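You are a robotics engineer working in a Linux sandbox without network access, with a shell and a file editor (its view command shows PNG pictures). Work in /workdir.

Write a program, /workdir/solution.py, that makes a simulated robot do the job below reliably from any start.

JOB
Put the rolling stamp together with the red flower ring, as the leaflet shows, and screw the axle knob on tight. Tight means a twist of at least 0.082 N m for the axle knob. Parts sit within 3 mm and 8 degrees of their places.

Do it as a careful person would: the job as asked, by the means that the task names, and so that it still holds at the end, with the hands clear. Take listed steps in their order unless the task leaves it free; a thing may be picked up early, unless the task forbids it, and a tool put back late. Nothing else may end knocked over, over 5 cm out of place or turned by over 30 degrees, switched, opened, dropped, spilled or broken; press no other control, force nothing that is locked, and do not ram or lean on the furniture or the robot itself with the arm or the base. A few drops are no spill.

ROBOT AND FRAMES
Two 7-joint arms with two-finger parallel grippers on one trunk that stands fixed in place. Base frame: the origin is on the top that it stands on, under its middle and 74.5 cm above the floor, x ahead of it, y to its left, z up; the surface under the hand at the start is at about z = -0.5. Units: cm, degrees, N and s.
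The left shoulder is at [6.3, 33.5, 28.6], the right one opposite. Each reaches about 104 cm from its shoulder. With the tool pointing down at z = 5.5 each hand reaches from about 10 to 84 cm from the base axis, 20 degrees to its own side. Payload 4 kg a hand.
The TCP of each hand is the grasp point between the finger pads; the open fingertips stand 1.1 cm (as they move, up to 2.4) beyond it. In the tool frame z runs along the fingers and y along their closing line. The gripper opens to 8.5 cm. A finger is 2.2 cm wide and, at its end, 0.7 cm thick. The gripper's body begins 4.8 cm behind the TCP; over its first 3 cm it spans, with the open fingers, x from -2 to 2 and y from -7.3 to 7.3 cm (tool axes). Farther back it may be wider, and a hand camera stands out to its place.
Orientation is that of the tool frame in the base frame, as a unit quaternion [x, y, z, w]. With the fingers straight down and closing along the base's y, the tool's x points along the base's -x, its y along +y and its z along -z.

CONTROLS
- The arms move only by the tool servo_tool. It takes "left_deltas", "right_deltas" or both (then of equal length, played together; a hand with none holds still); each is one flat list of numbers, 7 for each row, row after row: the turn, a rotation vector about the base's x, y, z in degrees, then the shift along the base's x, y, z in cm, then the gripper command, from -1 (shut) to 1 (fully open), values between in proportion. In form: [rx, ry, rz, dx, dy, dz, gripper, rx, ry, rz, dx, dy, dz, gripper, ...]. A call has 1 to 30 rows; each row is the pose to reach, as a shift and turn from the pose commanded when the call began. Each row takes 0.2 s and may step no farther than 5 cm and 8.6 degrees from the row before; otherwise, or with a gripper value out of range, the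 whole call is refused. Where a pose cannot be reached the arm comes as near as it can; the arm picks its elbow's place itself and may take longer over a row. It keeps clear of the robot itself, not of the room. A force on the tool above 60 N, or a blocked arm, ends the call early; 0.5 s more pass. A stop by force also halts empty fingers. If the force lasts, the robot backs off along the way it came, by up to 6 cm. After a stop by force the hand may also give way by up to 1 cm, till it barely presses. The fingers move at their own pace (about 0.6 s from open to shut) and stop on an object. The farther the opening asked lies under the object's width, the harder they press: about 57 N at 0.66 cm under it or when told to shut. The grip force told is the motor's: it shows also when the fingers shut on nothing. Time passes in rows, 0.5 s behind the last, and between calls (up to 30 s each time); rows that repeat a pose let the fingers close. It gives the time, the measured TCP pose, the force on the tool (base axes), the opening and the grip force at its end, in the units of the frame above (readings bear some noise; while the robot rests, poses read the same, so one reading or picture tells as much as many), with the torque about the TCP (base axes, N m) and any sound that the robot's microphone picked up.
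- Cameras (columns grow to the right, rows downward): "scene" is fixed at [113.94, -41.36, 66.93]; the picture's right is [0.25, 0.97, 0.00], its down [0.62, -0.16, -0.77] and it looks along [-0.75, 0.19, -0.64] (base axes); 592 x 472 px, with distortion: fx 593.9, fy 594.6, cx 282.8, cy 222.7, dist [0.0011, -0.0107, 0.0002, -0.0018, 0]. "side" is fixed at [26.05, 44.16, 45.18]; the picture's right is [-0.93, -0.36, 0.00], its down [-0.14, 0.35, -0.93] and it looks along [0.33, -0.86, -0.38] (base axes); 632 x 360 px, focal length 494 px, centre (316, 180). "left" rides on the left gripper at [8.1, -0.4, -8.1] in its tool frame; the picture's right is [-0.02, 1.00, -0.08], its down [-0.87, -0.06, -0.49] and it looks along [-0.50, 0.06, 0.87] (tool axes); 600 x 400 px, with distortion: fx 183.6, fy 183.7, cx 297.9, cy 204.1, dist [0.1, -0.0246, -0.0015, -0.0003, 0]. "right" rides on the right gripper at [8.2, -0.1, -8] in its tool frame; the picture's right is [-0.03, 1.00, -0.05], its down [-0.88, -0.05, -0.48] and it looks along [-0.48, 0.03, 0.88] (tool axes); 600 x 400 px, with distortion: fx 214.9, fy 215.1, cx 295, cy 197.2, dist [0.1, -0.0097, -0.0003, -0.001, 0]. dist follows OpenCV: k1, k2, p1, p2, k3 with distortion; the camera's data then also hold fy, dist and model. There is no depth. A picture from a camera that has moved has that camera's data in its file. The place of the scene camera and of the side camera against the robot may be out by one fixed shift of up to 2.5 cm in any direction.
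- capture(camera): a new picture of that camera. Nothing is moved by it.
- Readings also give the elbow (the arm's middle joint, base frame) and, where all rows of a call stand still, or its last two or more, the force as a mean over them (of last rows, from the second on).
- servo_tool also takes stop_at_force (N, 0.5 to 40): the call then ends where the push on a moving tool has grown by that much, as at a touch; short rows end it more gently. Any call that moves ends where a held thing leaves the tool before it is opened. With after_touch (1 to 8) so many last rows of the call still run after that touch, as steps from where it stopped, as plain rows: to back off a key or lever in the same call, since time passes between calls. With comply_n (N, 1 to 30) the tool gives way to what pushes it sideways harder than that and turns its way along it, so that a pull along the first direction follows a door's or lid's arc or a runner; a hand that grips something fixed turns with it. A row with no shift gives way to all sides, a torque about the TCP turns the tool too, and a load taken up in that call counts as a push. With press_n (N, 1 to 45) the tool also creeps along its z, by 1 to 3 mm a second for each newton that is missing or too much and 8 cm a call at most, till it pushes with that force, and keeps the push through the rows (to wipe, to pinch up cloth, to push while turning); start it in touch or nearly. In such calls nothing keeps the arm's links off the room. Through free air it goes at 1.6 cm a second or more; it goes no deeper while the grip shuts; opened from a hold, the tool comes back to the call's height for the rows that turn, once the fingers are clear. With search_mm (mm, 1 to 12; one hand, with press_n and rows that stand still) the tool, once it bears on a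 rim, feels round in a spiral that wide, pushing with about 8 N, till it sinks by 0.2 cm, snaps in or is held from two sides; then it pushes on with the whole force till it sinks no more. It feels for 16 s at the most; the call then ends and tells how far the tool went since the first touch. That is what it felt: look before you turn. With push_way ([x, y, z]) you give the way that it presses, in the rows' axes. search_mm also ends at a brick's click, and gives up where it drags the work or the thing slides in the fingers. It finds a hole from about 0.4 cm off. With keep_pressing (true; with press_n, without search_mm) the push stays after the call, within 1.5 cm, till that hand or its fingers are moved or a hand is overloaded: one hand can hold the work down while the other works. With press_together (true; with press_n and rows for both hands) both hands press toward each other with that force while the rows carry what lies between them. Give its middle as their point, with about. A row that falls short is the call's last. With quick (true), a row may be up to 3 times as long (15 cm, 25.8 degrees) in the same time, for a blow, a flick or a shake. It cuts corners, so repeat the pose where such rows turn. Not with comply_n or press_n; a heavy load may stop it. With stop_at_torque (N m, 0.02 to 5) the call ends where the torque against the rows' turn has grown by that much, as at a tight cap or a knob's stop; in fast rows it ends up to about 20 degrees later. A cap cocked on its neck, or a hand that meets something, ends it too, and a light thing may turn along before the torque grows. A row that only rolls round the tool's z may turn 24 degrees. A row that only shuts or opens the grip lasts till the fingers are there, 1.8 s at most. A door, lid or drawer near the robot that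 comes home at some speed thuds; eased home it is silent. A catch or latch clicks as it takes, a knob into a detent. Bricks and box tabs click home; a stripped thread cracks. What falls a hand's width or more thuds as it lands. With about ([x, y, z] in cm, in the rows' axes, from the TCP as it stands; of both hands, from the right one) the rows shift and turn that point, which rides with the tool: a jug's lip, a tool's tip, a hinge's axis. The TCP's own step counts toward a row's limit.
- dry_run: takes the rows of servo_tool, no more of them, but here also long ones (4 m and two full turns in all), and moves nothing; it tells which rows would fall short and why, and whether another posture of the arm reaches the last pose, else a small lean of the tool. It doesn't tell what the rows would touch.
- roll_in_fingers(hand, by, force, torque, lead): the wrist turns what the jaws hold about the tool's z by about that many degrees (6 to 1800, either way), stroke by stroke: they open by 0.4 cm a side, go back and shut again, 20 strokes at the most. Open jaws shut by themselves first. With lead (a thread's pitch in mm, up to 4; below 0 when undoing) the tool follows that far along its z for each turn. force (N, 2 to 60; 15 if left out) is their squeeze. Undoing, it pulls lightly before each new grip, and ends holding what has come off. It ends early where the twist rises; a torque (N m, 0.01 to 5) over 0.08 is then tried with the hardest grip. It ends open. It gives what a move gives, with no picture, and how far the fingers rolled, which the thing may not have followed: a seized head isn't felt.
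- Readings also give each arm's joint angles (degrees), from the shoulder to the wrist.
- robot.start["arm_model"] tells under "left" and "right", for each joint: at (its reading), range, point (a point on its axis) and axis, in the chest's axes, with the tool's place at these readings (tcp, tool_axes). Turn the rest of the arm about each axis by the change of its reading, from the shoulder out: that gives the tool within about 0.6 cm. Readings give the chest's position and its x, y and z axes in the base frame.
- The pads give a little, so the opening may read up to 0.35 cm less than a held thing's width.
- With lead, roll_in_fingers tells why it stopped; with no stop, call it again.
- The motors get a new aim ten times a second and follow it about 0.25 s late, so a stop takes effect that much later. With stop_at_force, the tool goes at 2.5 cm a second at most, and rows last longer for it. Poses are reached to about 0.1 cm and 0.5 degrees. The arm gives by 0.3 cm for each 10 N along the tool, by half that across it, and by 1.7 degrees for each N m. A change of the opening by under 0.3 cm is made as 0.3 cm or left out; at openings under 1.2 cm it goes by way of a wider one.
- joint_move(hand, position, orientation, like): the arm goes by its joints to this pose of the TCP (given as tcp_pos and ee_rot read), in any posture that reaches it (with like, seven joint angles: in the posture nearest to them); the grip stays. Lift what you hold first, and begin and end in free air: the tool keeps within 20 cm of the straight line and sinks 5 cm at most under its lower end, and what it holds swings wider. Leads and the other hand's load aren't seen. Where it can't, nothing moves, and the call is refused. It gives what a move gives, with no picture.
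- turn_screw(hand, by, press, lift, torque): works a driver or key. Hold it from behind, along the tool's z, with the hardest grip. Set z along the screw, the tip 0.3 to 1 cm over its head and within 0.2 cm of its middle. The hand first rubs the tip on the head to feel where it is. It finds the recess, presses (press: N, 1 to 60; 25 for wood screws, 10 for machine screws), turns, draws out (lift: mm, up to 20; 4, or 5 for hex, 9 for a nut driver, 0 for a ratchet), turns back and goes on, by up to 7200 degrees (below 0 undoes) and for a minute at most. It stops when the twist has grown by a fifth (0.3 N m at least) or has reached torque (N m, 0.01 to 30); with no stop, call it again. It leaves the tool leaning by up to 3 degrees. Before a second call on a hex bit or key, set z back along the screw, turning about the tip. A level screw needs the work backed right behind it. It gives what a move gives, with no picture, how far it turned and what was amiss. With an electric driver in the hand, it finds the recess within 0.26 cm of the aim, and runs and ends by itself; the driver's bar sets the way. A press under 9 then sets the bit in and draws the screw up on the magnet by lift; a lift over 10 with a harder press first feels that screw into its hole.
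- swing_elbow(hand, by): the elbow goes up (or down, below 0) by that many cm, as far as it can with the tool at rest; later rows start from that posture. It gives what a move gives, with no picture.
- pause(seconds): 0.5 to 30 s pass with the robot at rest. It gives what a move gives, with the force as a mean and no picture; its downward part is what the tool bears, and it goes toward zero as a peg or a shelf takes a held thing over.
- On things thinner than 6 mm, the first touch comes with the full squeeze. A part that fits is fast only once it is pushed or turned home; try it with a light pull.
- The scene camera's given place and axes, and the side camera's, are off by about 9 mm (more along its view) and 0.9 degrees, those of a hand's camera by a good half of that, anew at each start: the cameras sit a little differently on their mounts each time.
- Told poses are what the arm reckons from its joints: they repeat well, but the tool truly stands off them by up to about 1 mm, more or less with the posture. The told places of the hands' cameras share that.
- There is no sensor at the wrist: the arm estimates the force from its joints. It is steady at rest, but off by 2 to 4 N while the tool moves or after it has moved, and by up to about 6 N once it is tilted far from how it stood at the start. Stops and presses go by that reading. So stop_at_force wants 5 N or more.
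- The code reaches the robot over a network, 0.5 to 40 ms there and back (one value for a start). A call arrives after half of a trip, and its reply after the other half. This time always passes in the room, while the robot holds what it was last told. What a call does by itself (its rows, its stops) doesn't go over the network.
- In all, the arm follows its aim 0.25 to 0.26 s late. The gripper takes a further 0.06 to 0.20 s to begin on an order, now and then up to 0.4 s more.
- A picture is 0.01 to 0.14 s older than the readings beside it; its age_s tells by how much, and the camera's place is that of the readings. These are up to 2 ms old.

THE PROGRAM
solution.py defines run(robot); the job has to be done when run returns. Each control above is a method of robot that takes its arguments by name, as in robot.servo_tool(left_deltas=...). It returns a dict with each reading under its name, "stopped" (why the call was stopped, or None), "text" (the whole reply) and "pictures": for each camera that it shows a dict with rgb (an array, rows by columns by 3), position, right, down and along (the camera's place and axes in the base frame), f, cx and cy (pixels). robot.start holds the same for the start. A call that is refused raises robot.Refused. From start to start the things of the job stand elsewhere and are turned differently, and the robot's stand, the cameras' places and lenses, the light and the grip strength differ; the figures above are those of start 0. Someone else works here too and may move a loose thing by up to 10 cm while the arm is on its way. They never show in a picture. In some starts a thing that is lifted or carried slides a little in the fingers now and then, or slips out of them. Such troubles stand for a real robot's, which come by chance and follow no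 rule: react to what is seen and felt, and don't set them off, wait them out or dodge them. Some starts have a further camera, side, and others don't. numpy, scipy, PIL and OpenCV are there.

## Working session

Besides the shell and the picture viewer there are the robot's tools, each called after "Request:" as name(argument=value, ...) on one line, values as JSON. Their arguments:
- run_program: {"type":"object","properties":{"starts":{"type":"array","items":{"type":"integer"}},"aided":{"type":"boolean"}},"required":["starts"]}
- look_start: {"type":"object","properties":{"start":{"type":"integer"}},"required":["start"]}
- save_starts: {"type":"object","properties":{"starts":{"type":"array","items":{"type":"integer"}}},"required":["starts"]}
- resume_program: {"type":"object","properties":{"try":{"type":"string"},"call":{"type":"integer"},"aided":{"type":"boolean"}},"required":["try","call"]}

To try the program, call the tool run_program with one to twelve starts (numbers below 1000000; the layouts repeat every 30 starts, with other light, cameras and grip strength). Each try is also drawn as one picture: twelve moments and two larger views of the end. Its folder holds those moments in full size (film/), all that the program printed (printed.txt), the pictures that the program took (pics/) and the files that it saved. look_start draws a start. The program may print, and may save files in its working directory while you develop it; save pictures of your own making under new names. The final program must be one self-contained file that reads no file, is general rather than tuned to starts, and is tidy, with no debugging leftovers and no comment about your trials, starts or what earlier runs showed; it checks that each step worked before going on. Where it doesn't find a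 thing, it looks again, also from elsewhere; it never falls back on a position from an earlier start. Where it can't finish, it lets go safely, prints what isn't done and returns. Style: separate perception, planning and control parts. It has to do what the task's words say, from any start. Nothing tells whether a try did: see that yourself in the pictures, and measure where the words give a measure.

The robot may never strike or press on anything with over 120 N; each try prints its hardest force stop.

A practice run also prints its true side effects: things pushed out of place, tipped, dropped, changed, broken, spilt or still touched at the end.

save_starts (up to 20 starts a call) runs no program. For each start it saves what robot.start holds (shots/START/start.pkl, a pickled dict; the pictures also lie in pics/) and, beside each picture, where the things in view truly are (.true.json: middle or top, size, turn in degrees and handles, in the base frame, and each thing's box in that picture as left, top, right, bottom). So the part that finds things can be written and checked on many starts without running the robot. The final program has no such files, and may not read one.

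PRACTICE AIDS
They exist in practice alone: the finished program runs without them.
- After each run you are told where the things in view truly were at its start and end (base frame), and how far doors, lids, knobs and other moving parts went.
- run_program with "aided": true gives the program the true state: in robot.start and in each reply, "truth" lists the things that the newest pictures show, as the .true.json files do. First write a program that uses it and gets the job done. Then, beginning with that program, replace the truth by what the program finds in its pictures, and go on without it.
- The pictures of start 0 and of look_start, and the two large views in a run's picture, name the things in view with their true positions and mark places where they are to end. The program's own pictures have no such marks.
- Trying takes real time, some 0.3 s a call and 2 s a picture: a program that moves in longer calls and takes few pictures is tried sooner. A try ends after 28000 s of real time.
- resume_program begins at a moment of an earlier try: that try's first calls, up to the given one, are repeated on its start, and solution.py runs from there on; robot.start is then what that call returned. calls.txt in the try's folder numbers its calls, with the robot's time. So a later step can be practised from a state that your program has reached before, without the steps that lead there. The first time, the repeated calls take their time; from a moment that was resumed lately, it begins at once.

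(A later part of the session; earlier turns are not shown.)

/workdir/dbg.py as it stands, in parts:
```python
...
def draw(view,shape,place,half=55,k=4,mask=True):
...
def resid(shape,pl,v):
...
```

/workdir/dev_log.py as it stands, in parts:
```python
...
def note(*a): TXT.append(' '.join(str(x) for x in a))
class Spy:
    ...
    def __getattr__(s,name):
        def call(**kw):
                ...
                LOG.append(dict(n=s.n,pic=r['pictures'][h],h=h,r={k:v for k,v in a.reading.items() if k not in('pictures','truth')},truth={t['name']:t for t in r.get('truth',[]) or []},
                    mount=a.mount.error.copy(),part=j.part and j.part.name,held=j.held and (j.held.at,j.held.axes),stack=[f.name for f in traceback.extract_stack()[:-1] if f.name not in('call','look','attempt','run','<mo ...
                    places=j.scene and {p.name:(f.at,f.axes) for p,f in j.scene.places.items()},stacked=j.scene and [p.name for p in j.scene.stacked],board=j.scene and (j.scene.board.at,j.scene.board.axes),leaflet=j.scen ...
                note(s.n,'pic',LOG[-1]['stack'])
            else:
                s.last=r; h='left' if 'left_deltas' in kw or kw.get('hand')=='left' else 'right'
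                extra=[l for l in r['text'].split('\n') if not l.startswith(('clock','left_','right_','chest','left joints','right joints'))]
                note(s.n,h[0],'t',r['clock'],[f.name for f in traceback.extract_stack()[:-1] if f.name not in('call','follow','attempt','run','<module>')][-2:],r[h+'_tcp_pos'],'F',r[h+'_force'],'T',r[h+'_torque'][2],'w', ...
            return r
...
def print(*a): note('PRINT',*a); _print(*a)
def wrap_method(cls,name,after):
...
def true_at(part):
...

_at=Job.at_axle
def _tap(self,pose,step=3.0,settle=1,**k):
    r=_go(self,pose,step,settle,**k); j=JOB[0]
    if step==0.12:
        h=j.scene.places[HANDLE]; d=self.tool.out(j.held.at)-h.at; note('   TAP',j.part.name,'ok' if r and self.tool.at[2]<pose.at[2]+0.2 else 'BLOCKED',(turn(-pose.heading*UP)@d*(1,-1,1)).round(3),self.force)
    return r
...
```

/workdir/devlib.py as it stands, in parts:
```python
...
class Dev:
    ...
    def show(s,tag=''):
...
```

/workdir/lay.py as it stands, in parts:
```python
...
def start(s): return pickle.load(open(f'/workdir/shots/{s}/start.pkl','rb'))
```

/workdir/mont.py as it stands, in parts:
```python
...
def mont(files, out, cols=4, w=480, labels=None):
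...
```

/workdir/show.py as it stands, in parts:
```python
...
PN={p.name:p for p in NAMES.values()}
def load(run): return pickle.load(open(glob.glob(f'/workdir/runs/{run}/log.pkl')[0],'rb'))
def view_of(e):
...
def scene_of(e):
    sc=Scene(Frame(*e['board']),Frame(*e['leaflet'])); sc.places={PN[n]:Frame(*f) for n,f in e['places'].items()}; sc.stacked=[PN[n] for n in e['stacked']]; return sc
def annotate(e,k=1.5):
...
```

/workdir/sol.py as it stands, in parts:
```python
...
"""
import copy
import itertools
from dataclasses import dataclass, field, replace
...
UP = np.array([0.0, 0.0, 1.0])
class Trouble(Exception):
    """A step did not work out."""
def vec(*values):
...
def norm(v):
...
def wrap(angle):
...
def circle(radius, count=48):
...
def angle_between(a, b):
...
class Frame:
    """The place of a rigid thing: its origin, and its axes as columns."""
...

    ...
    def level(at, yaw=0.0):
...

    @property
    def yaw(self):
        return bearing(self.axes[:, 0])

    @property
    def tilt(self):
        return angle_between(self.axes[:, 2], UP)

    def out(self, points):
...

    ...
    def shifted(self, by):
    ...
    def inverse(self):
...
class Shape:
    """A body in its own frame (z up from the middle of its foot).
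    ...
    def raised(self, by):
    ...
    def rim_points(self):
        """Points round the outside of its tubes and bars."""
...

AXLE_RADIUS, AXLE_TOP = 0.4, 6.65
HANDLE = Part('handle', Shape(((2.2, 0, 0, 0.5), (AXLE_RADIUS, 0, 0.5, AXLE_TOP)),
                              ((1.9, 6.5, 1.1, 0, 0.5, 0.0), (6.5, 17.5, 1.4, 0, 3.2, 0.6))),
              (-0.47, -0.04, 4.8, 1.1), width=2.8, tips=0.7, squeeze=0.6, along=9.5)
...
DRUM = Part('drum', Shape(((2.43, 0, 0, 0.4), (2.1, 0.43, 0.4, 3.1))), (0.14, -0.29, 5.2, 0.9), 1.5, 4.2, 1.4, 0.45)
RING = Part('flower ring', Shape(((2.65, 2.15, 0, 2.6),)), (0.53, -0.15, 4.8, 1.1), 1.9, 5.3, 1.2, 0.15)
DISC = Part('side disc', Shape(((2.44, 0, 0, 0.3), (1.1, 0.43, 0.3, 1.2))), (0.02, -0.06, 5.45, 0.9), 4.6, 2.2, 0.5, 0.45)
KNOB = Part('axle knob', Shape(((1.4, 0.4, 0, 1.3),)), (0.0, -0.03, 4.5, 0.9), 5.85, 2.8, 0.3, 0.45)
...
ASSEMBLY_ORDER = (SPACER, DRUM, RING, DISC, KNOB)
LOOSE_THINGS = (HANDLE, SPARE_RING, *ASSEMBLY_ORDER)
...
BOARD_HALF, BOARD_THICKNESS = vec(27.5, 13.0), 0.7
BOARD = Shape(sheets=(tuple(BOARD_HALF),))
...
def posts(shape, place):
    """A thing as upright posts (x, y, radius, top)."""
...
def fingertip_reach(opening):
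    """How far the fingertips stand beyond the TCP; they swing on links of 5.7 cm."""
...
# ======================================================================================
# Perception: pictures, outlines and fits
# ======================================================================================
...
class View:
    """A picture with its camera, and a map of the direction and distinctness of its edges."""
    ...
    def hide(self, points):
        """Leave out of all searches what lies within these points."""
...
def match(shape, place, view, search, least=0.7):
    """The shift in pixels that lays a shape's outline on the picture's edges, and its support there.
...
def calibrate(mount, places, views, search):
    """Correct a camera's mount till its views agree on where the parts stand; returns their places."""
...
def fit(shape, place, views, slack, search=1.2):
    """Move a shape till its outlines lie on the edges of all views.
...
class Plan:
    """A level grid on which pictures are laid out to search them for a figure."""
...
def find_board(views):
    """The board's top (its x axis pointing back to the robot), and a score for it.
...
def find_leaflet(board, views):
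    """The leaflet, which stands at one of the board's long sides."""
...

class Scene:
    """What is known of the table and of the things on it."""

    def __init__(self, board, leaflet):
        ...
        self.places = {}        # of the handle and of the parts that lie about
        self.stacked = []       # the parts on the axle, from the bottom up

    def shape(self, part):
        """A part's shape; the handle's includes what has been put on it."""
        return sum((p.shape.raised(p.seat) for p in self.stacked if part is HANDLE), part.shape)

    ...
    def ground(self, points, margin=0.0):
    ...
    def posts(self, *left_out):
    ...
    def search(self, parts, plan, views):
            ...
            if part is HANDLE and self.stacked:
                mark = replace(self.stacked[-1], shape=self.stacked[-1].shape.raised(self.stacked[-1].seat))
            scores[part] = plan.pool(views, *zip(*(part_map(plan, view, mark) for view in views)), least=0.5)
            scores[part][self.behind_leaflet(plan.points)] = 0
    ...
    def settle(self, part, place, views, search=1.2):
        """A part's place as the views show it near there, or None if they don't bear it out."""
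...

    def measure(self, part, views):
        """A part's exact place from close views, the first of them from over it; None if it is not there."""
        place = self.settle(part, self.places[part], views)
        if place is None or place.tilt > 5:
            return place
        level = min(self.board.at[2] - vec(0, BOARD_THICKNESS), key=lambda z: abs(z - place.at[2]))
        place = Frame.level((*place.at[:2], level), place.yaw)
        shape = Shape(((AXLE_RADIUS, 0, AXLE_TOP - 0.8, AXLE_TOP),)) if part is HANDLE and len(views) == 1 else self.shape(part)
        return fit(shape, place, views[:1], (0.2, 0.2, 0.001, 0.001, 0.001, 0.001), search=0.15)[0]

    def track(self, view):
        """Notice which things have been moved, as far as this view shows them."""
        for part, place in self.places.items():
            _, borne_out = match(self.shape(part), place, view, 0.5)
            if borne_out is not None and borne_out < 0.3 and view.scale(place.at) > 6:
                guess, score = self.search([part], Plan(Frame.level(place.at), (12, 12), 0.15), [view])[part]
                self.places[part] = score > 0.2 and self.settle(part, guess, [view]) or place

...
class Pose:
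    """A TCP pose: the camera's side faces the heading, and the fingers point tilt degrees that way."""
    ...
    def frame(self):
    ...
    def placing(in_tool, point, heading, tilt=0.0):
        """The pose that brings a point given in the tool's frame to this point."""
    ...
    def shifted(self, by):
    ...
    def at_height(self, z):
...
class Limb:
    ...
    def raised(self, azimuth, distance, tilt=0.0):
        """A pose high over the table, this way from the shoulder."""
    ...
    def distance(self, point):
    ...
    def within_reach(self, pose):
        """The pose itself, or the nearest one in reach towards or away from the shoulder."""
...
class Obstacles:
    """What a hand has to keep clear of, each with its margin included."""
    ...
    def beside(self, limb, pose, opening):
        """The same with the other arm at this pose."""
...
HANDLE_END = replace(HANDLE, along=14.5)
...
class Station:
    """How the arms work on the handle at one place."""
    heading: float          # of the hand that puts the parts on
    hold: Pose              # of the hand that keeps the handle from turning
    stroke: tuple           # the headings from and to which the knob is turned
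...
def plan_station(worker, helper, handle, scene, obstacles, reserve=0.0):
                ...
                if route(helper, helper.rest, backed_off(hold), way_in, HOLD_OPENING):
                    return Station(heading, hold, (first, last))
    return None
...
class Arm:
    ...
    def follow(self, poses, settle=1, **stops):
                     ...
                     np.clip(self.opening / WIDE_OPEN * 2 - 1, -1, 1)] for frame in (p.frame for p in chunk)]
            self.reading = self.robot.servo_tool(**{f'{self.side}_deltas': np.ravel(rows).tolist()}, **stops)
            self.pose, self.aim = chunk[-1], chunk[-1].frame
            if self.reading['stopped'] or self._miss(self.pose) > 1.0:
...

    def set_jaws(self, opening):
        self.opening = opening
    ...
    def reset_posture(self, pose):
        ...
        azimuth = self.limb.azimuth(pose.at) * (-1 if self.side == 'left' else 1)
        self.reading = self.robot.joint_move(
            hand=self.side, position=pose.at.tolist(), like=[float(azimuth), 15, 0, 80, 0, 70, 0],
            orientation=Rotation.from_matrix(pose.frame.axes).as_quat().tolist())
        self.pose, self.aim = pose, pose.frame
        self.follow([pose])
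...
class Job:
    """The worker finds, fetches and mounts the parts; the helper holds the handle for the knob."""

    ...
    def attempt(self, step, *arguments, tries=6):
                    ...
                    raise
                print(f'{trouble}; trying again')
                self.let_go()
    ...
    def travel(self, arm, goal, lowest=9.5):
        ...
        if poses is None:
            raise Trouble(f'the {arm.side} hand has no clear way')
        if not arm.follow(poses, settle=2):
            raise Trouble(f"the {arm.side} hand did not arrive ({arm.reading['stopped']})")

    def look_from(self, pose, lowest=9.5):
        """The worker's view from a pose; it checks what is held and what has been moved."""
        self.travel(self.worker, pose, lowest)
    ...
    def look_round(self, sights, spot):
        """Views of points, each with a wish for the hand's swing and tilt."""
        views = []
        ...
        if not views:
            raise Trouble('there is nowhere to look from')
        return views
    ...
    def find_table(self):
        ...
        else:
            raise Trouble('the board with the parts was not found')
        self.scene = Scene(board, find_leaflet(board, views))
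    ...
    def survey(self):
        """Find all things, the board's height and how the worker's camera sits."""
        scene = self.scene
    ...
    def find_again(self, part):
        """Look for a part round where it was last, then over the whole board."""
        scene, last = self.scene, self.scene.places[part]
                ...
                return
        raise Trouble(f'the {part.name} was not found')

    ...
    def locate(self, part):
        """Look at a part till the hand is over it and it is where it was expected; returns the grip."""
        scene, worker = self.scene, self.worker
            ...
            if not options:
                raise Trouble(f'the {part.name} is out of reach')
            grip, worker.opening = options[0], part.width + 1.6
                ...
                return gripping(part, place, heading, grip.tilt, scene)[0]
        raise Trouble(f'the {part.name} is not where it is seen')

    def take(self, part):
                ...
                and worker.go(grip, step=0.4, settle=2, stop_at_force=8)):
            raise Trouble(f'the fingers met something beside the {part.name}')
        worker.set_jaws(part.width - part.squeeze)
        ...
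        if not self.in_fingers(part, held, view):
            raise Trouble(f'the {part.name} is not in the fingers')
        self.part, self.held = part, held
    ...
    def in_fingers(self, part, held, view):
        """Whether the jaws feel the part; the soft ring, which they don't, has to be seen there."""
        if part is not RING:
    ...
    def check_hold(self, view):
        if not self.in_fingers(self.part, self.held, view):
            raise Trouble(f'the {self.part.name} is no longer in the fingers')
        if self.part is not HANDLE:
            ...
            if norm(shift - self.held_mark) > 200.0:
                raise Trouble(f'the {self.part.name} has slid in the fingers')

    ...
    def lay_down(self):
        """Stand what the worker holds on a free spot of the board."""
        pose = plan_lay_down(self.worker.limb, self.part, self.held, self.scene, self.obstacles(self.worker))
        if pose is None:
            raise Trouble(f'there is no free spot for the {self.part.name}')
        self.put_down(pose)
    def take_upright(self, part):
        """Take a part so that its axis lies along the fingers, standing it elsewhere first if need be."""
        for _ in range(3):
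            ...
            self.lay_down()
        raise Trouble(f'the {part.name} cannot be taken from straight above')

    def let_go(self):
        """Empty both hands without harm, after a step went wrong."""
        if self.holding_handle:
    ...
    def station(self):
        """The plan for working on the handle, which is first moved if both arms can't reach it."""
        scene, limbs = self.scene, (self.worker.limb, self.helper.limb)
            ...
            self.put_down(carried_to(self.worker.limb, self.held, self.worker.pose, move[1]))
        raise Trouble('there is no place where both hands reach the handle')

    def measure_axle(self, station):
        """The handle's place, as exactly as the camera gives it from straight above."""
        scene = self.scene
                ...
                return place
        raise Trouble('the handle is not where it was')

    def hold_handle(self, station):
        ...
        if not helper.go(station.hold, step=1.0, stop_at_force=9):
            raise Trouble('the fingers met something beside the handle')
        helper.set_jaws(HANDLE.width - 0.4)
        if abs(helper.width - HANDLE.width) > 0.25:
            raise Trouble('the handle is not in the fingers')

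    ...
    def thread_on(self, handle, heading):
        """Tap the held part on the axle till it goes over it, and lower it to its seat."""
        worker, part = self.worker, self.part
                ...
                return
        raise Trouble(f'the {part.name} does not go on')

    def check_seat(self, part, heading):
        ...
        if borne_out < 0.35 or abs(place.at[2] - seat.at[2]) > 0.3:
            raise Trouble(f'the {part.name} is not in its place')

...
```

View /workdir/v/a.png

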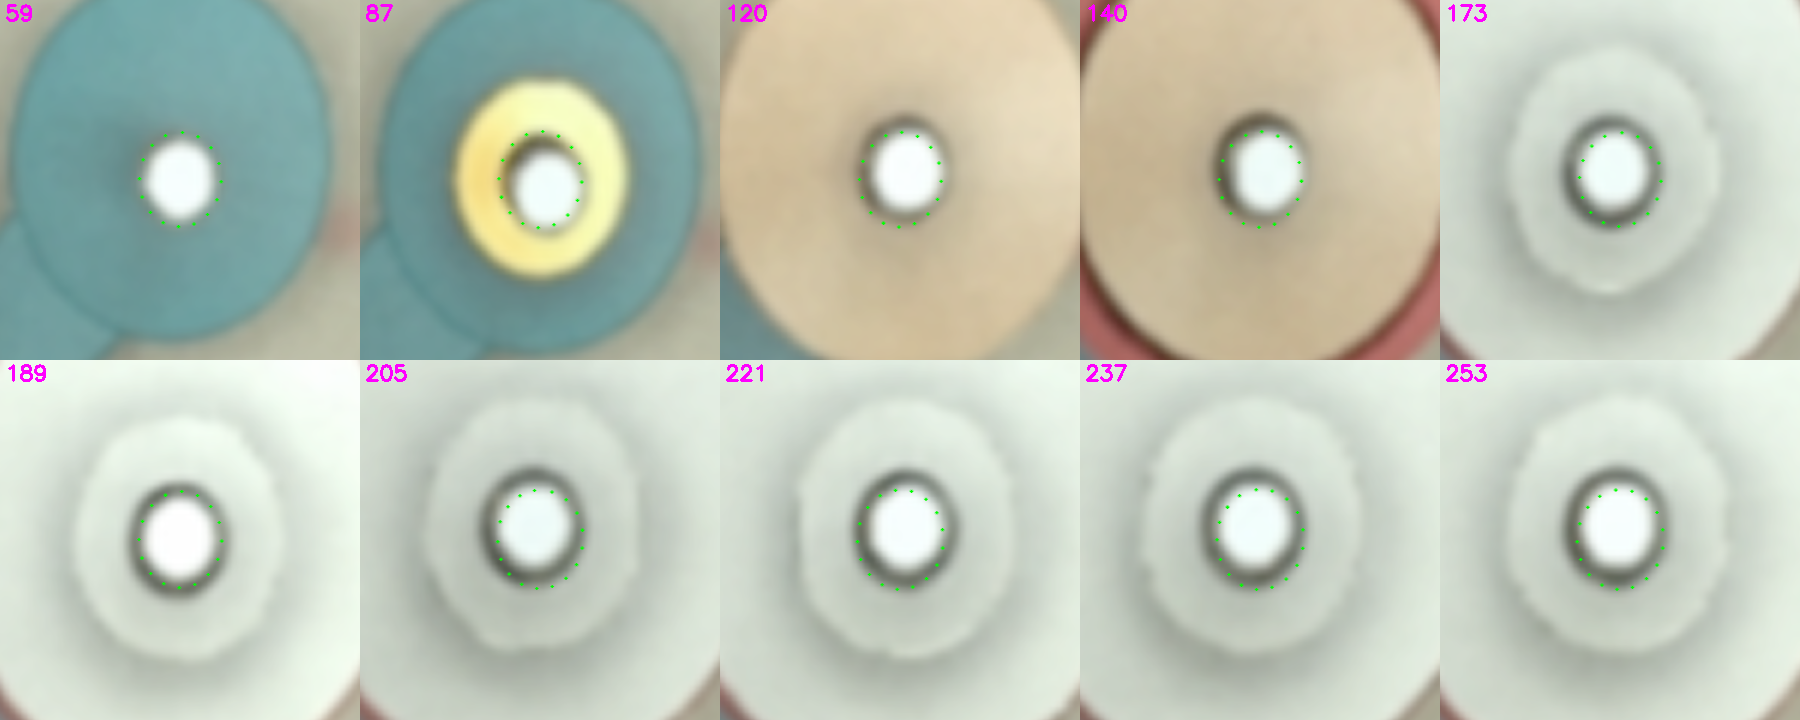

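```bash
cd /workdir && python - <<'E'
from show import *
ims=[];lab=[]
for run in ('018_start11','018_start0','018_start6','018_start9','017_start0','017_start6','017_start11'):
  try: L=load(run)
  except Exception as x: continue
  E=[e for e in L if e['stack'][-2]=='measure_axle']
  for e in E:
    v=view_of(e); sc=scene_of(e); p=sc.settle(HANDLE,sc.places[HANDLE],[v])
    if p is None: print(run,e['n'],None); continue
    p=Frame.level((*p.at[:2],sc.places[HANDLE].at[2]),p.yaw); out=[]
    for r in (0.28,0.31,0.34):
        sh=Shape(((r,0,-0.05,0),)); q,b=fit(sh,p.shifted(AXLE_TOP*UP),[v],(0.2,0.2,.001,.001,.001,.001),search=0.15); out.append((q.at[:2].round(3).tolist(),round(b,2),resid(sh,q,v).round(2)[2]))
        if r==0.31: ims.append(draw(v,sh,q,half=16,k=7,mask=False)); lab.append(run[4:]+' '+str(e['n']))
    print(run,e['n'],p.at[:2].round(2),out)
mont(ims,'v/a.png',7,224,lab)
E
```

```text
018_start11 59 [63.08 -4.4 ] [([63.076, -4.412], np.float64(0.9), np.float64(-0.61)), ([63.077, -4.412], np.float64(0.97), np.float64(-0.06)), ([63.077, -4.412], np.float64(0.98), np.float64(0.49))]
018_start11 87 [63.08 -4.37] [([63.06, -4.368], np.float64(0.89), np.float64(-0.3)), ([63.06, -4.368], np.float64(0.94), np.float64(0.27)), ([63.061, -4.369], np.float64(0.75), np.float64(0.83))]
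018_start11 120 [63.03 -4.32] [([63.032, -4.265], np.float64(0.7), np.float64(-0.65)), ([63.032, -4.265], np.float64(0.98), np.float64(-0.09)), ([63.032, -4.264], np.float64(0.98), np.float64(0.47))]
018_start11 140 [63.   -4.25] [([63.019, -4.259], np.float64(0.84), np.float64(-0.67)), ([63.018, -4.259], np.float64(0.97), np.float64(-0.12)), ([63.018, -4.26], np.float64(0.95), np.float64(0.43))]
018_start11 173 [62.93 -4.32] [([62.953, -4.296], np.float64(0.71), np.float64(-0.68)), ([62.953, -4.296], np.float64(0.97), np.float64(-0.15)), ([62.953, -4.297], np.float64(0.98), np.float64(0.4))]
018_start11 189 [62.93 -4.32] [([62.939, -4.287], np.float64(0.59), np.float64(-0.92)), ([62.938, -4.287], np.float64(0.93), np.float64(-0.36)), ([62.938, -4.287], np.float64(0.98), np.float64(0.19))]
018_start11 205 [62.93 -4.33] [([62.943, -4.307], np.float64(0.58), np.float64(-1.09)), ([62.943, -4.307], np.float64(0.89), np.float64(-0.54)), ([62.943, -4.307], np.float64(0.99), np.float64(0.01))]
018_start11 221 [62.95 -4.36] [([62.967, -4.326], np.float64(0.45), np.float64(-1.11)), ([62.967, -4.326], np.float64(0.87), np.float64(-0.57)), ([62.967, -4.326], np.float64(0.98), np.float64(-0.01))]
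018_start11 237 [62.94 -4.35] [([62.952, -4.327], np.float64(0.57), np.float64(-1.03)), ([62.952, -4.327], np.float64(0.9), np.float64(-0.47)), ([62.952, -4.326], np.float64(0.98), np.float64(0.09))]
018_start11 253 [62.92 -4.36] [([62.935, -4.327], np.float64(0.43), np.float64(-1.06)), ([62.935, -4.327], np.float64(0.72), np.float64(-0.5)), ([62.935, -4.327], np.float64(0.99), np.float64(0.05))]
018_start0 33 [ 54.92 -29.65] [([54.917, -29.653], np.float64(0.77), np.float64(-0.6)), ([54.917, -29.652], np.float64(0.97), np.float64(-0.09)), ([54.917, -29.652], np.float64(0.97), np.float64(0.43))]
018_start6 46 [38.88 56.01] [([38.911, 56.002], np.float64(0.86), np.float64(-0.49)), ([38.91, 56.002], np.float64(0.97), np.float64(-0.0)), ([38.911, 56.001], np.float64(0.94), np.float64(0.47))]
018_start9 33 [57.76 28.11] [([57.773, 28.096], np.float64(0.87), np.float64(-0.73)), ([57.771, 28.095], np.float64(0.96), np.float64(-0.3)), ([57.771, 28.094], np.float64(0.96), np.float64(0.14))]
```

View /workdir/v/a.png

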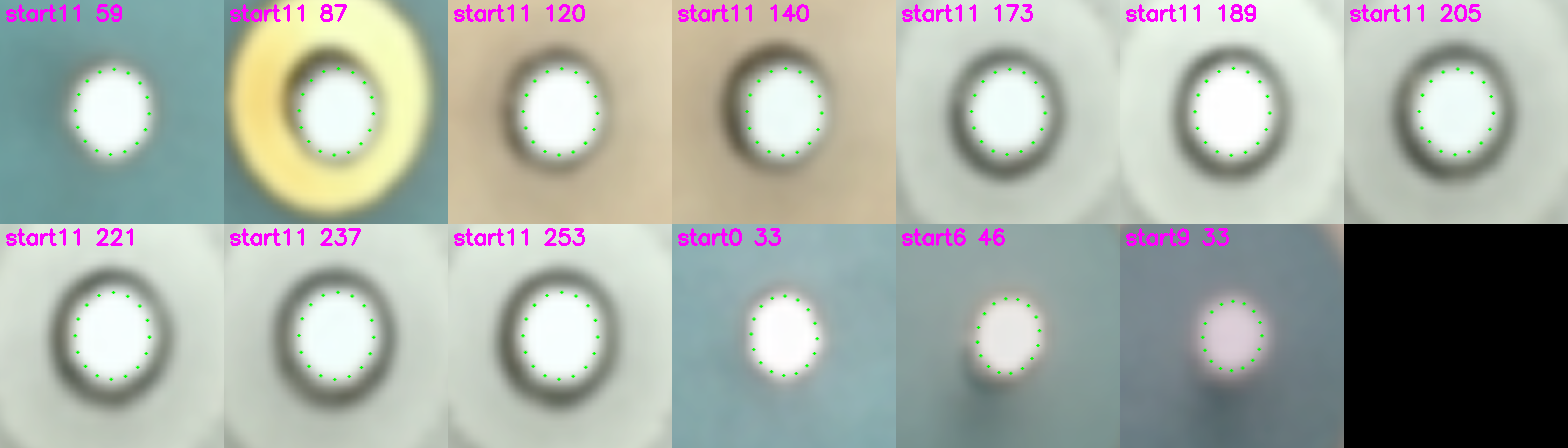

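```bash
cd /workdir && cp -r src /tmp/src_v1 && python - <<'E'
def sub(path, old, new, count=1):
    s=open(path).read()
    assert old in s, (path, old)
    open(path,'w').write(s.replace(old,new,count))
B='src/b_things.py'
sub(B,"AXLE_RADIUS, AXLE_TOP = 0.4, 6.65\n","AXLE_RADIUS, AXLE_TOP, THREAD_PITCH = 0.4, 6.65, 0.125\nAXLE_FACE = Shape(((0.32, 0, AXLE_TOP - 0.05, AXLE_TOP),))\n")
sub(B,"5.3, 1.2, 0.15)","5.3, 1.2, 0.5)")
D='src/d_search.py'
sub(D,"        self.stacked = []       # the parts on the axle, from the bottom up\n","        self.stacked = {}       # the parts on the axle, from the bottom up, with the heights of their feet\n")
sub(D,"return sum((p.shape.raised(p.seat) for p in self.stacked if part is HANDLE), part.shape)","return sum((p.shape.raised(z) for p, z in self.stacked.items() if part is HANDLE), part.shape)")
sub(D,"""                mark = replace(self.stacked[-1], shape=self.stacked[-1].shape.raised(self.stacked[-1].seat))
""","""                top, height = list(self.stacked.items())[-1]
                mark = replace(top, shape=top.shape.raised(height))
""")
s=open(D).read(); a=s.index('    def measure('); b=s.index('    def track(')
s=s[:a]+'''    def measure(self, part, views):
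        """A part's exact place from close views, the first of them from over it; None if it is not there."""
        place = self.settle(part, self.places[part], views)
        if place is None or place.tilt > 5:
            return place
        level = min(self.board.at[2] - vec(0, BOARD_THICKNESS), key=lambda z: abs(z - place.at[2]))
        return centred(self.shape(part), Frame.level((*place.at[:2], level), place.yaw), views[0])

    def measure_axle(self, view):
        """The handle's exact place from a view down its axle; None if it is not there."""
        place = self.settle(HANDLE, self.places[HANDLE], [view])
        if place is None:
            return None
        top = KNOB.shape.raised(self.stacked[KNOB]) if KNOB in self.stacked else AXLE_FACE
        return centred(top, Frame.level((*place.at[:2], self.board.at[2]), place.yaw), view)

'''+s[b:]
s=s.replace('''class Scene:
''','''def centred(shape, place, view):
    """The place, shifted a little on its level till the shape's outline fits the view."""
    return fit(shape, place, [view], (0.2, 0.2, 0.001, 0.001, 0.001, 0.001), search=0.15)[0]


class Scene:
''')
open(D,'w').write(s)
P='src/e_planning.py'
sub(P,'''    """How the arms work on the handle at one place."""
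''','''    """How the arms work on the handle at one place."""
    handle: Frame
''')
sub(P,"return Station(heading, hold, (first, last))","return Station(handle, heading, hold, (first, last))")
G='src/g_control.py'
sub(G,"""            self.reading = self.robot.servo_tool(**{f'{self.side}_deltas': np.ravel(rows).tolist()}, **stops)
""","""            self._call('servo_tool', **{f'{self.side}_deltas': np.ravel(rows).tolist()}, **stops)
""")
sub(G,"""    @property
    def tool(self):""","""    def _call(self, control, **arguments):
        try:
            self.reading = getattr(self.robot, control)(**arguments)
        except self.robot.Refused as refusal:
            raise Trouble(f'the {self.side} arm refused a move ({refusal})') from refusal

    @property
    def tool(self):""")
sub(G,"""    @property
    def force(self):
        return self._read('force')

    @property
    def torque(self):
        return self._read('torque')
""","""    def twist(self):
        \"\"\"The torque on the resting tool about the upright, with the arm's own error in it.\"\"\"
        readings = []
        for _ in range(3):
            self._call('pause', seconds=0.5)
            readings.append(self._read('torque')[2])
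        return np.mean(readings)
""")
sub(G,"""        self.reading = self.robot.joint_move(
            hand=self.side, position=pose.at.tolist(), like=[float(azimuth), 15, 0, 80, 0, 70, 0],
            orientation=Rotation.from_matrix(pose.frame.axes).as_quat().tolist())
""","""        self._call('joint_move', hand=self.side, position=pose.at.tolist(), like=[float(azimuth), 15, 0, 80, 0, 70, 0],
                   orientation=Rotation.from_matrix(pose.frame.axes).as_quat().tolist())
""")
sub(G,"""    def set_jaws(self, opening):""","""    def rise(self, height):
        \"\"\"Go up to this height, straight up for the first bit.\"\"\"
        if self.pose.at[2] < height - 0.5:
            self.go(self.pose.shifted(min(1.5, height - self.pose.at[2]) * UP), step=0.75, settle=0)
            self.go(self.limb.within_reach(self.pose.at_height(height)))

    def set_jaws(self, opening):""")
E
cat > src/h_job.py <<'E'


# ======================================================================================
# Control: the job
# ======================================================================================

SURVEY = (  # where along the board to look, and the swing and tilt of the hand for it
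    (22, -50, 20), (22, 50, -10), (8, 70, 0), (8, 0, 30), (-8, 0, -20), (-8, -70, 0), (-22, -40, -10), (-22, 50, 20))
TAP_OFFSETS = [np.zeros(3)] * 2 + [*circle(0.06, 6), *circle(0.12, 10), *circle(0.19, 14)]
SEAT_TOLERANCE = 0.3
TIGHT = 0.16    # twice the twist asked for, as the arm feels it only roughly


class Job:
    """The worker finds, fetches and mounts the parts; the helper holds the handle for the knob."""

    def __init__(self, robot):
        self.robot = robot
        self.worker, self.helper = Arm(robot, 'left'), Arm(robot, 'right')
        self.scene = None
        self.leaflet_doubt = 5.0
        self.part = self.held = None    # what the worker holds, and its place in the tool's frame
        self.held_mark = None           # where its outline lay in the picture when it was taken
        self.holding_handle = False

    def attempt(self, step, *arguments, tries=8):
        for remaining in reversed(range(tries)):
            try:
                return step(*arguments)
            except Trouble as trouble:
                self.let_go()
                if not remaining:
                    raise
                print(f'{trouble}; trying again')

    @property
    def floor(self):
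        return self.scene.board.at[2]

    # ---- moving and looking ------------------------------------------------------------

    def still_things(self, *left_out):
        trunk = [(0, 0, 8, 100)] + [(*arm.limb.shoulder[:2], 4.6, 20) for arm in (self.worker, self.helper)]
        scene = self.scene
        return Obstacles(self.floor, np.array(trunk + scene.posts(*left_out)), scene.leaflet, self.leaflet_doubt)

    def obstacles(self, arm, *left_out):
        other = self.helper if arm is self.worker else self.worker
        return self.still_things(*left_out).beside(other.limb, other.pose, other.opening)

    def load(self):
        """Points on what the worker holds, in the tool's frame."""
        return self.held.out(self.scene.shape(self.part).rim_points()) if self.part else np.zeros((0, 3))

    def travel(self, arm, goal, lowest=9.5):
        poses = route(arm.limb, arm.pose, goal, self.obstacles(arm), arm.opening, self.load(), lowest)
        if poses is None:
            raise Trouble(f'the {arm.side} hand has no clear way')
        if not arm.follow(poses, settle=2):
            raise Trouble(f"the {arm.side} hand did not arrive ({arm.reading['stopped']})")

    def look_from(self, pose):
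        """The worker's view from a pose; it checks what is held and what has been moved."""
        self.travel(self.worker, pose, self.held.at[2] + 4 if self.part else 9.5)
        view = self.worker.look()
        if self.part:
            self.check_hold(view)
            view.hide(view.tool.out(self.load()))
        self.scene.track(view)
        return view

    def look_round(self, sights, spot):
        """Views of points, each with a wish for the hand's swing and tilt."""
        worker, views = self.worker, []
        for point, *wish in sights:
            obstacles = self.obstacles(worker)
            pose = plan_look(worker.limb, point, spot, wish, obstacles, worker.opening)
            if pose and route(worker.limb, worker.pose, pose, obstacles, worker.opening, self.load()):
                views.append(self.look_from(pose))
        if not views:
            raise Trouble('there is nowhere to look from')
        return views

    # ---- finding the things ------------------------------------------------------------

    def find_table(self):
        """Find the board and the leaflet roughly; the arm nearer to the board becomes the worker."""
        arms = self.worker, self.helper
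        views = [View(self.robot.start['pictures']['scene'])]
        for swing in (0, 20, -20):
            for arm in arms:
                arm.reset_posture(arm.limb.raised(arm.limb.rest.heading + swing, 50, 25))
                views.append(arm.look())
            board, score = find_board(views)
            if score > 0.28:
                self.scene = Scene(board, find_leaflet(board, views))
                self.worker, self.helper = sorted(arms, key=lambda arm: arm.limb.distance(board.at))
                self.helper.go(self.helper.limb.rest)
                return
        raise Trouble('the board with the parts was not found')

    def survey(self):
        """Find all things, the board's height and how the worker's camera sits."""
        scene = self.scene
        scene.places = {}
        views = self.look_round([(scene.board.out((x, 0, 0)), *wish) for x, *wish in SURVEY], (2, 0, 16))
        found = scene.search(LOOSE_THINGS, Plan(scene.board, BOARD_HALF + 13, 0.15), views)
        places = {part: place for part, (place, _) in found.items()}
        for search in (1.8, 0.5):
            places = calibrate(self.worker.mount, places, views, search)
        level = np.median([place.at[2] for place in places.values()])
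        board = scene.board.shifted((level - self.floor) * UP)
        scene.board, _ = fit(BOARD, board, views, (1.5, 1.5, 0.001, 0.001, 0.001, 1.5), search=1.6)
        scene.leaflet, self.leaflet_doubt = find_leaflet(scene.board, views), 1.0
        scene.places = places
        for view in views:
            scene.track(view)

    def find_again(self, part):
        """Look for a part round where it was last, then over the whole board."""
        scene = self.scene
        last = Frame.level((*scene.places.get(part, self.worker.pose).at[:2], self.floor))
        near = [(last.at, swing, 10) for swing in (-70, 0, 70)]
        everywhere = [(scene.board.out((x, y, 0)), 0, 20) for x, y in itertools.product((24, 0, -24), (-9, 9))]
        for sights, plan in ((near, Plan(last, (16, 16), 0.15)), (everywhere, Plan(scene.board, BOARD_HALF + 20, 0.15))):
            views = self.look_round(sights, (4, 0, 16))
            place = scene.settle(part, scene.search([part], plan, views)[part][0], views)
            if place:
                scene.places[part] = place
                return
        raise Trouble(f'the {part.name} was not found')

    # ---- taking and putting down -------------------------------------------------------

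    def locate(self, part):
        """Look at a part till the hand is over it and it is where it was expected; returns the grip."""
        scene, worker = self.scene, self.worker
        for _ in range(5):
            expected = scene.places[part]
            options = grips(worker.limb, part, expected, scene, self.obstacles(worker, part))
            if not options:
                raise Trouble(f'the {part.name} is out of reach')
            grip, worker.opening = options[0], part.width + 1.6
            views = [self.look_from(pose) for pose in looks_before(grip, part, expected, self.floor)]
            if scene.places[part] is not expected:
                continue
            place = scene.measure(part, views)
            if place is None:
                self.find_again(part)
                continue
            scene.places[part] = place
            if norm(place.at - expected.at) < 0.8 and angle_between(place.axes[:, 2], expected.axes[:, 2]) < 7:
                heading = grip.heading + (wrap(place.yaw - expected.yaw) if part is HANDLE else 0)
                return gripping(part, place, heading, grip.tilt, scene)[0]
        raise Trouble(f'the {part.name} is not where it is seen')

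    def take(self, part):
        worker, scene = self.worker, self.scene
        grip = self.locate(part)
        if not (worker.go(grip.shifted(1.5 * UP), step=1.5, settle=0)
                and worker.go(grip, step=0.4, settle=2, stop_at_force=8)):
            raise Trouble(f'the fingers met something beside the {part.name}')
        worker.set_jaws(part.width - part.squeeze)
        view, held = worker.look(), worker.tool.inverse() @ scene.places[part]
        if not self.in_fingers(part, held, view):
            raise Trouble(f'the {part.name} is not in the fingers')
        self.part, self.held = part, held
        if part is not HANDLE:
            self.held = held.shifted(held.at * (0, -1, 0))
            self.held_mark, _ = match(part.shape, view.tool @ self.held, view, 0.3, least=0.3)
        del scene.places[part]

    def in_fingers(self, part, held, view):
        """Whether the jaws feel the part; the soft ring, which they don't, has to be seen there."""
        if part is not RING:
            return self.worker.width > self.worker.opening + 0.15
        return (match(part.shape, view.tool @ held, view, 1.0, least=0.3)[1] or 0) > 0.4

    def check_hold(self, view):
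        if not self.in_fingers(self.part, self.held, view):
            raise Trouble(f'the {self.part.name} is no longer in the fingers')
        if self.part is not HANDLE:
            shift, _ = match(self.part.shape, view.tool @ self.held, view, 1.0, least=0.3)
            if norm(shift - self.held_mark) > 4.0:
                raise Trouble(f'the {self.part.name} has slid in the fingers')

    def put_down(self, pose):
        worker, part = self.worker, self.part
        self.travel(worker, pose.shifted(2.0 * UP), pose.at[2] - self.floor + 4)
        worker.go(pose, step=0.3, stop_at_force=6)
        place = worker.tool @ self.held
        self.scene.places[part] = Frame.level((*place.at[:2], self.scene.ground(place.at)), place.yaw)
        self.release()

    def release(self):
        """Open and lift the worker's hand."""
        worker = self.worker
        worker.set_jaws(max(worker.opening, min(worker.width + 1.1, WIDE_OPEN)))
        self.part = self.held = None
        worker.rise(self.floor + 12)

    def lay_down(self):
        """Stand what the worker holds on a free spot of the board."""
        pose = plan_lay_down(self.worker.limb, self.part, self.held, self.scene, self.obstacles(self.worker))
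        if pose is None:
            raise Trouble(f'there is no free spot for the {self.part.name}')
        self.put_down(pose)

    def take_upright(self, part):
        """Take a part so that its axis lies along the fingers, standing it elsewhere first if need be."""
        for _ in range(3):
            self.take(part)
            if angle_between(self.held.axes[:, 2], -UP) < 3 and self.worker.pose.tilt == 0:
                return
            self.lay_down()
        raise Trouble(f'the {part.name} cannot be taken from straight above')

    def let_go(self):
        """Empty both hands without harm, after a step went wrong."""
        worker = self.worker
        if self.part and self.in_fingers(self.part, self.held, worker.look()):
            try:
                self.lay_down()
            except Trouble:
                worker.go(worker.pose.at_height(self.floor), step=0.4, stop_at_force=6)
        if self.scene:
            self.release()
        if self.holding_handle:
            self.travel(worker, worker.limb.rest)
            self.free_handle()

    # ---- the handle --------------------------------------------------------------------

    def station(self):
        """The plan for working on the handle, which is first moved if both arms can't reach it."""
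        scene, limbs = self.scene, (self.worker.limb, self.helper.limb)
        for _ in range(3):
            if HANDLE not in scene.places:
                self.find_again(HANDLE)
            station = plan_station(*limbs, scene.places[HANDLE], scene, self.still_things(HANDLE))
            if station:
                return station
            move = plan_relocation(*limbs, scene, self.still_things(HANDLE))
            if move is None:
                break
            self.take(HANDLE)
            self.put_down(carried_to(self.worker.limb, self.held, self.worker.pose, move[1]))
        raise Trouble('there is no place where both hands reach the handle')

    def measure_axle(self, station):
        """The handle's place, as exactly as the camera gives it from straight above."""
        scene = self.scene
        place = scene.measure_axle(self.look_from(over_axle(station.handle, station.heading)))
        if place is None:
            self.find_again(HANDLE)
            raise Trouble('the handle is not where it was')
        scene.places[HANDLE] = place
        if norm(place.out((12, 0, 0)) - station.handle.out((12, 0, 0))) + norm(place.at - station.handle.at) > 3.0:
            raise Trouble('the handle has been moved')
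        return place

    def hold_handle(self, station):
        helper, handle = self.helper, self.measure_axle(station)
        heading = station.hold.heading + wrap(handle.yaw - station.handle.yaw)
        hold, _ = gripping(HANDLE_END, handle, heading, station.hold.tilt, self.scene)
        helper.opening, self.holding_handle = HOLD_OPENING, True
        self.travel(helper, backed_off(station.hold))
        if not helper.go(hold, step=1.0, stop_at_force=9):
            raise Trouble('the fingers met something beside the handle')
        helper.set_jaws(HANDLE.width - 0.4)
        if abs(helper.width - HANDLE.width) > 0.25:
            raise Trouble('the handle is not in the fingers')

    def free_handle(self):
        helper = self.helper
        if helper.pose.at[2] < self.floor + 8:
            helper.set_jaws(HOLD_OPENING)
            helper.go(backed_off(helper.pose), step=1.5)
        self.travel(helper, helper.limb.rest)
        self.holding_handle = False

    # ---- assembling --------------------------------------------------------------------

    def thread_on(self, station):
        """Tap the held part on the axle till it goes over it, and lower it to its seat."""
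        worker, part, handle = self.worker, self.part, self.measure_axle(station)

        def foot_at(height, offset=0.0):
            return Pose.placing(self.held.at, handle.at + offset + height * UP, station.heading)

        self.look_from(foot_at(AXLE_TOP + 1.0))
        if part is KNOB:
            worker.go(foot_at(AXLE_TOP - 0.2), step=0.12, stop_at_force=6)
            return
        entry = DRUM.seat + DRUM.shape.height if part is RING else AXLE_TOP
        if part is RING:
            worker.go(foot_at(entry + 0.5), step=1.0, stop_at_force=6)
            worker.set_jaws(RING.width - 0.15)      # so that it is round again
        for offset in TAP_OFFSETS:
            worker.go(foot_at(entry + 0.3, offset), step=1.0)
            below = foot_at(entry - 0.55, offset)
            if worker.go(below, step=0.12, stop_at_force=6) and worker.tool.at[2] < below.at[2] + 0.2:
                worker.go(foot_at(part.seat + 0.05, offset), step=0.3, stop_at_force=7)
                return
        worker.go(foot_at(AXLE_TOP + 1.0), step=1.0)
        raise Trouble(f'the {part.name} does not go on')

    def sits(self, part, height, station):
        """Press with the fingertips where the part's top should be; tells whether it is felt there."""
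        worker, handle = self.worker, self.measure_axle(station)
        worker.opening = max(2 * part.shape.tubes[-1][1] + 0.3, 1.4)
        tips = fingertip_reach(worker.opening) * UP
        on_top = Pose.placing(tips, handle.at + (height + part.shape.height) * UP, station.heading)
        self.travel(worker, Pose.placing(tips, handle.at + (AXLE_TOP + 2.5) * UP, station.heading))
        for force in (8, 14, 25):
            worker.go(on_top.shifted(-0.7 * UP), step=0.25, stop_at_force=force)
            gap = worker.tool.at[2] - on_top.at[2]
            if gap < SEAT_TOLERANCE:
                break
        worker.rise(self.floor + 12)
        return abs(gap) < SEAT_TOLERANCE

    def mount(self, part):
        """Put a part on the axle, unless it has slipped from the fingers into its place."""
        scene, station = self.scene, self.station()
        height = AXLE_TOP if part is KNOB else part.seat
        if part not in scene.places and not self.sits(part, height, station):
            self.find_again(part)
        if part in scene.places:
            self.take_upright(part)
            self.thread_on(station)
            self.release()
            if not self.sits(part, height, station):
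                raise Trouble(f'the {part.name} is not in its place')
        scene.stacked[part] = height

    def turn_knob(self, handle, stroke, squeeze):
        """One stroke, following the thread down; returns the twist that the knob stood at its end."""
        worker, stacked = self.worker, self.scene.stacked
        first, last = stroke

        def height(heading):
            return stacked[KNOB] - (first - heading) / 360 * THREAD_PITCH

        def grip(heading):
            foot = handle.at + max(height(heading), KNOB.seat) * UP
            return Pose.placing((fingertip_reach(KNOB.width) + KNOB.tips) * UP, foot, heading)

        if not worker.go(grip(first), step=0.5, stop_at_force=10 * (worker.pose.at[2] > grip(first).at[2] + 1) or None):
            raise Trouble('the fingers met something beside the axle knob')
        worker.set_jaws(KNOB.width - squeeze)
        if not self.in_fingers(KNOB, None, None):
            raise Trouble('the axle knob is not in the fingers')
        worker.go(grip(last), settle=2, stop_at_torque=0.5)
        stacked[KNOB] = height(worker.pose.heading)
        gripped = worker.twist()
        worker.set_jaws(KNOB.width + 1.0)
        return gripped - worker.twist()

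    def tighten_knob(self):
        worker, stacked, station = self.worker, self.scene.stacked, self.station()
        worker.opening = KNOB.width + 1.0
        self.hold_handle(station)
        handle = self.measure_axle(station)
        self.travel(worker, Pose(handle.at + (AXLE_TOP + 4.5) * UP, station.heading))
        worker.go(replace(worker.pose, heading=station.stroke[0]))
        twists = [0.0, 0.0]
        while min(twists[-2:]) < TIGHT:
            overrun = KNOB.seat - stacked[KNOB]
            if overrun > 0.5 or len(twists) > 100:
                stacked[KNOB] = KNOB.seat
                raise Trouble('the axle knob does not come tight')
            twists.append(self.turn_knob(handle, station.stroke, 0.3 if overrun < 0.15 else 0.6))
        stacked[KNOB] = max(stacked[KNOB], KNOB.seat)
        self.release()
        self.measure_axle(station)
        self.free_handle()
        if not self.sits(KNOB, KNOB.seat, station):
            raise Trouble('the axle knob sticks before it is home')
        print(f'the axle knob stands a twist of about {twists[-1]:.2f} N m')


def run(robot):
    job = Job(robot)
    steps = [('finding the board', job.find_table), ('finding the parts', job.survey),
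             *((f'putting on the {part.name}', job.mount, part) for part in ASSEMBLY_ORDER),
             ('screwing the axle knob tight', job.tighten_knob)]
    try:
        while steps:
            job.attempt(*steps[0][1:])
            steps.pop(0)
    except Trouble as trouble:
        print(f'{trouble}. Not done: {", ".join(step[0] for step in steps)}.')
    if job.scene:
        with contextlib.suppress(Trouble):
            job.travel(job.worker, job.worker.limb.rest)
E
python - <<'E'
def sub(path, old, new, count=1):
    s=open(path).read()
    assert old in s, (path, old)
    open(path,'w').write(s.replace(old,new,count))
sub('/workdir/src/a_head.py','import copy\n','import contextlib\nimport copy\n')
H='/workdir/src/h_job.py'
sub(H,"""        if not worker.go(grip(first), step=0.5, stop_at_force=10 * (worker.pose.at[2] > grip(first).at[2] + 1) or None):
""","""        if not worker.go(grip(first), step=0.5):
""")
L='/workdir/dev_log.py'
sub(L,"stacked=j.scene and [p.name for p in j.scene.stacked]","stacked=j.scene and {p.name:z for p,z in j.scene.stacked.items()}")
sub(L,"""            else:
                s.last=r;""","""            elif name=='pause': s.last=r
            else:
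                s.last=r;""")
sub(L,"not in('call','follow','attempt','run','<module>')","not in('call','_call','_tap','g','go','follow','attempt','run','<module>')")
sub(L,"not in('call','look','attempt','run','<module>')","not in('call','g','look','attempt','run','<module>')")
sub(L,"_at=Job.at_axle\n","")
sub(L,"self.force)","self._read('force'))")
open(L,'a').write('''
def _ma(self,r,view):
    t=true_at(HANDLE); note('   axle',None if r is None else (r.at.round(2),round(r.yaw,1),None if t is None else (r.at-t).round(2)))
wrap_method(Scene,'measure_axle',_ma)
def _tn(self,r,*a): note('   TURN twist %.3f height %.2f'%(r,self.scene.stacked[KNOB]))
wrap_method(Job,'turn_knob',_tn)
def _st(self,r,part,height,st): note('   SITS',part.name,r)
wrap_method(Job,'sits',_st)
def _tap2(self,pose,step=3.0,settle=1,**k):
    r=_tap(self,pose,step,settle,**k)
    if step==0.25: note('   PRESS gap %.2f'%(self.tool.at[2]-pose.at[2]-0.7),k)
    return r
Arm.go=_tap2
''')
sub(L,"'_tap','g'","'_tap','_tap2','g'")
sub('/workdir/show.py',"sc.stacked=[PN[n] for n in e['stacked']]","sc.stacked={PN[n]:(e['stacked'][n] if isinstance(e['stacked'],dict) else PN[n].seat) for n in e['stacked']}")
E
python build.py dev_log.py && python -c "import solution" && python -m pyflakes sol.py 2>&1 | head
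```

```text
python3.13: No module named pyflakes
```

Request:
run_program(starts=[0,9,11], aided=true)

```text
start 0: the program ran to its end; ended at 397 s after 235 calls; force stops 0; side effects: none; picture: runs/019_start0/film.png
truly, at the start (base frame, cm): roller handle middle [52.4, -22.5, 3.5], turned 109.0 degrees; spacer middle [66.9, -46.3, 0.7], turned 84.0 degrees; roller drum middle [34.6, -14.4, 1.7], turned -53.0 degrees; flower ring middle [42.9, -33.2, 1.5], turned -170.0 degrees; side disc middle [25.9, -19.9, 0.8], turned 165.0 degrees; axle knob middle [67.2, -32.6, 0.8], turned -97.0 degrees; rolling stamp leaflet middle [33.9, -54.2, 12.7], turned 137.0 degrees; dot ring middle [57.4, -48.9, 1.5], turned 130.0 degrees; project board middle [51.9, -31.4, -0.2], turned 130.0 degrees
truly, at the end (base frame, cm): roller handle middle [52.4, -22.5, 3.5], turned 109.0 degrees; spacer middle [54.9, -29.7, 1.2], turned 121.0 degrees; roller drum middle [54.9, -29.7, 3.2], turned -67.0 degrees; flower ring middle [42.9, -33.2, 1.5], turned -170.0 degrees; side disc middle [25.9, -19.9, 0.8], turned 165.0 degrees; axle knob middle [67.2, -32.6, 0.8], turned -97.0 degrees; rolling stamp leaflet middle [33.9, -54.2, 12.7], turned 137.0 degrees; dot ring middle [57.4, -48.9, 1.5], turned 130.0 degrees; project board middle [51.9, -31.4, -0.2], turned 130.0 degrees
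the handle was not found; trying again
the handle was not found; trying again
the handle was not found; trying again
the handle was not found; trying again
the handle was not found; trying again
the handle was not found; trying again
the handle was not found; trying again
the handle was not found. Not done: putting on the drum, putting on the flower ring, putting on the side disc, putting on the axle knob, screwing the axle knob tight.
calls 235 pics 101 clock 396.6 real 351

start 9: the program ran to its end; ended at 505 s after 308 calls; force stops 0; side effects: none; picture: runs/019_start9/film.png
truly, at the start (base frame, cm): roller handle middle [51.2, 24.1, 3.7], turned -147.0 degrees; spacer middle [65.7, 26.5, 0.9], turned 113.0 degrees; roller drum middle [71.4, 36.0, 1.9], turned -125.0 degrees; flower ring middle [34.1, 29.6, 1.7], turned 38.0 degrees; side disc middle [54.1, 10.7, 1.0], turned 56.0 degrees; axle knob middle [51.0, 32.9, 1.0], turned 131.0 degrees; rolling stamp leaflet middle [53.8, -5.0, 13.0], turned -174.0 degrees; project board middle [54.3, 22.2, 0.0], turned -172.0 degrees
truly, at the end (base frame, cm): roller handle middle [46.0, 22.6, 3.7], turned -149.0 degrees; spacer middle [52.5, 26.6, 1.4], turned 136.0 degrees; roller drum middle [52.5, 26.6, 3.4], turned -113.0 degrees; flower ring middle [52.5, 26.6, 3.6], turned 111.0 degrees; side disc middle [52.5, 26.6, 5.6], turned 88.0 degrees; axle knob middle [51.0, 32.9, 1.0], turned 131.0 degrees; rolling stamp leaflet middle [53.8, -5.0, 13.0], turned -174.0 degrees
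the handle is not where it was; trying again
the handle was not found; trying again
the handle was not found; trying again
the handle was not found; trying again
the handle was not found; trying again
the handle was not found; trying again
the handle was not found; trying again
the handle was not found; trying again
the handle was not found. Not done: putting on the side disc, putting on the axle knob, screwing the axle knob tight.
calls 308 pics 121 clock 504.8 real 443

start 11: the program ran to its end; ended at 436 s after 261 calls; force stops 0; side effects: none; picture: runs/019_start11/film.png
truly, at the start (base frame, cm): roller handle middle [60.6, -5.8, 3.8], turned -132.0 degrees; spacer middle [85.8, -18.7, 1.0], turned 36.0 degrees; roller drum middle [67.1, -22.1, 2.0], turned 153.0 degrees; flower ring middle [48.5, 2.5, 1.8], turned 110.0 degrees; side disc middle [43.6, -3.9, 1.1], turned -137.0 degrees; axle knob middle [82.8, -16.2, 1.1], turned -141.0 degrees; rolling stamp leaflet middle [41.8, -40.7, 13.0], turned 150.0 degrees; project board middle [66.0, -18.7, 0.1], turned 142.0 degrees; dot ring middle [75.1, -34.7, 1.8], turned 142.0 degrees
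truly, at the end (base frame, cm): roller handle middle [55.9, -6.9, 3.8], turned -160.0 degrees; spacer middle [63.1, -4.2, 1.5], turned 148.0 degrees; roller drum middle [63.0, -4.3, 3.5], turned -125.0 degrees; flower ring middle [48.5, 2.5, 1.8], turned 110.0 degrees; side disc middle [43.6, -3.9, 1.1], turned -137.0 degrees; axle knob middle [82.8, -16.2, 1.1], turned -141.0 degrees; rolling stamp leaflet middle [41.8, -40.7, 13.0], turned 150.0 degrees; project board middle [66.0, -18.7, 0.1], turned 142.0 degrees
the handle was not found; trying again
the handle was not found; trying again
the handle was not found; trying again
the handle was not found; trying again
the handle was not found; trying again
the handle was not found; trying again
the handle was not found; trying again
the handle was not found. Not done: putting on the drum, putting on the flower ring, putting on the side disc, putting on the axle knob, screwing the axle knob tight.
calls 261 pics 107 clock 436.2 real 378
```

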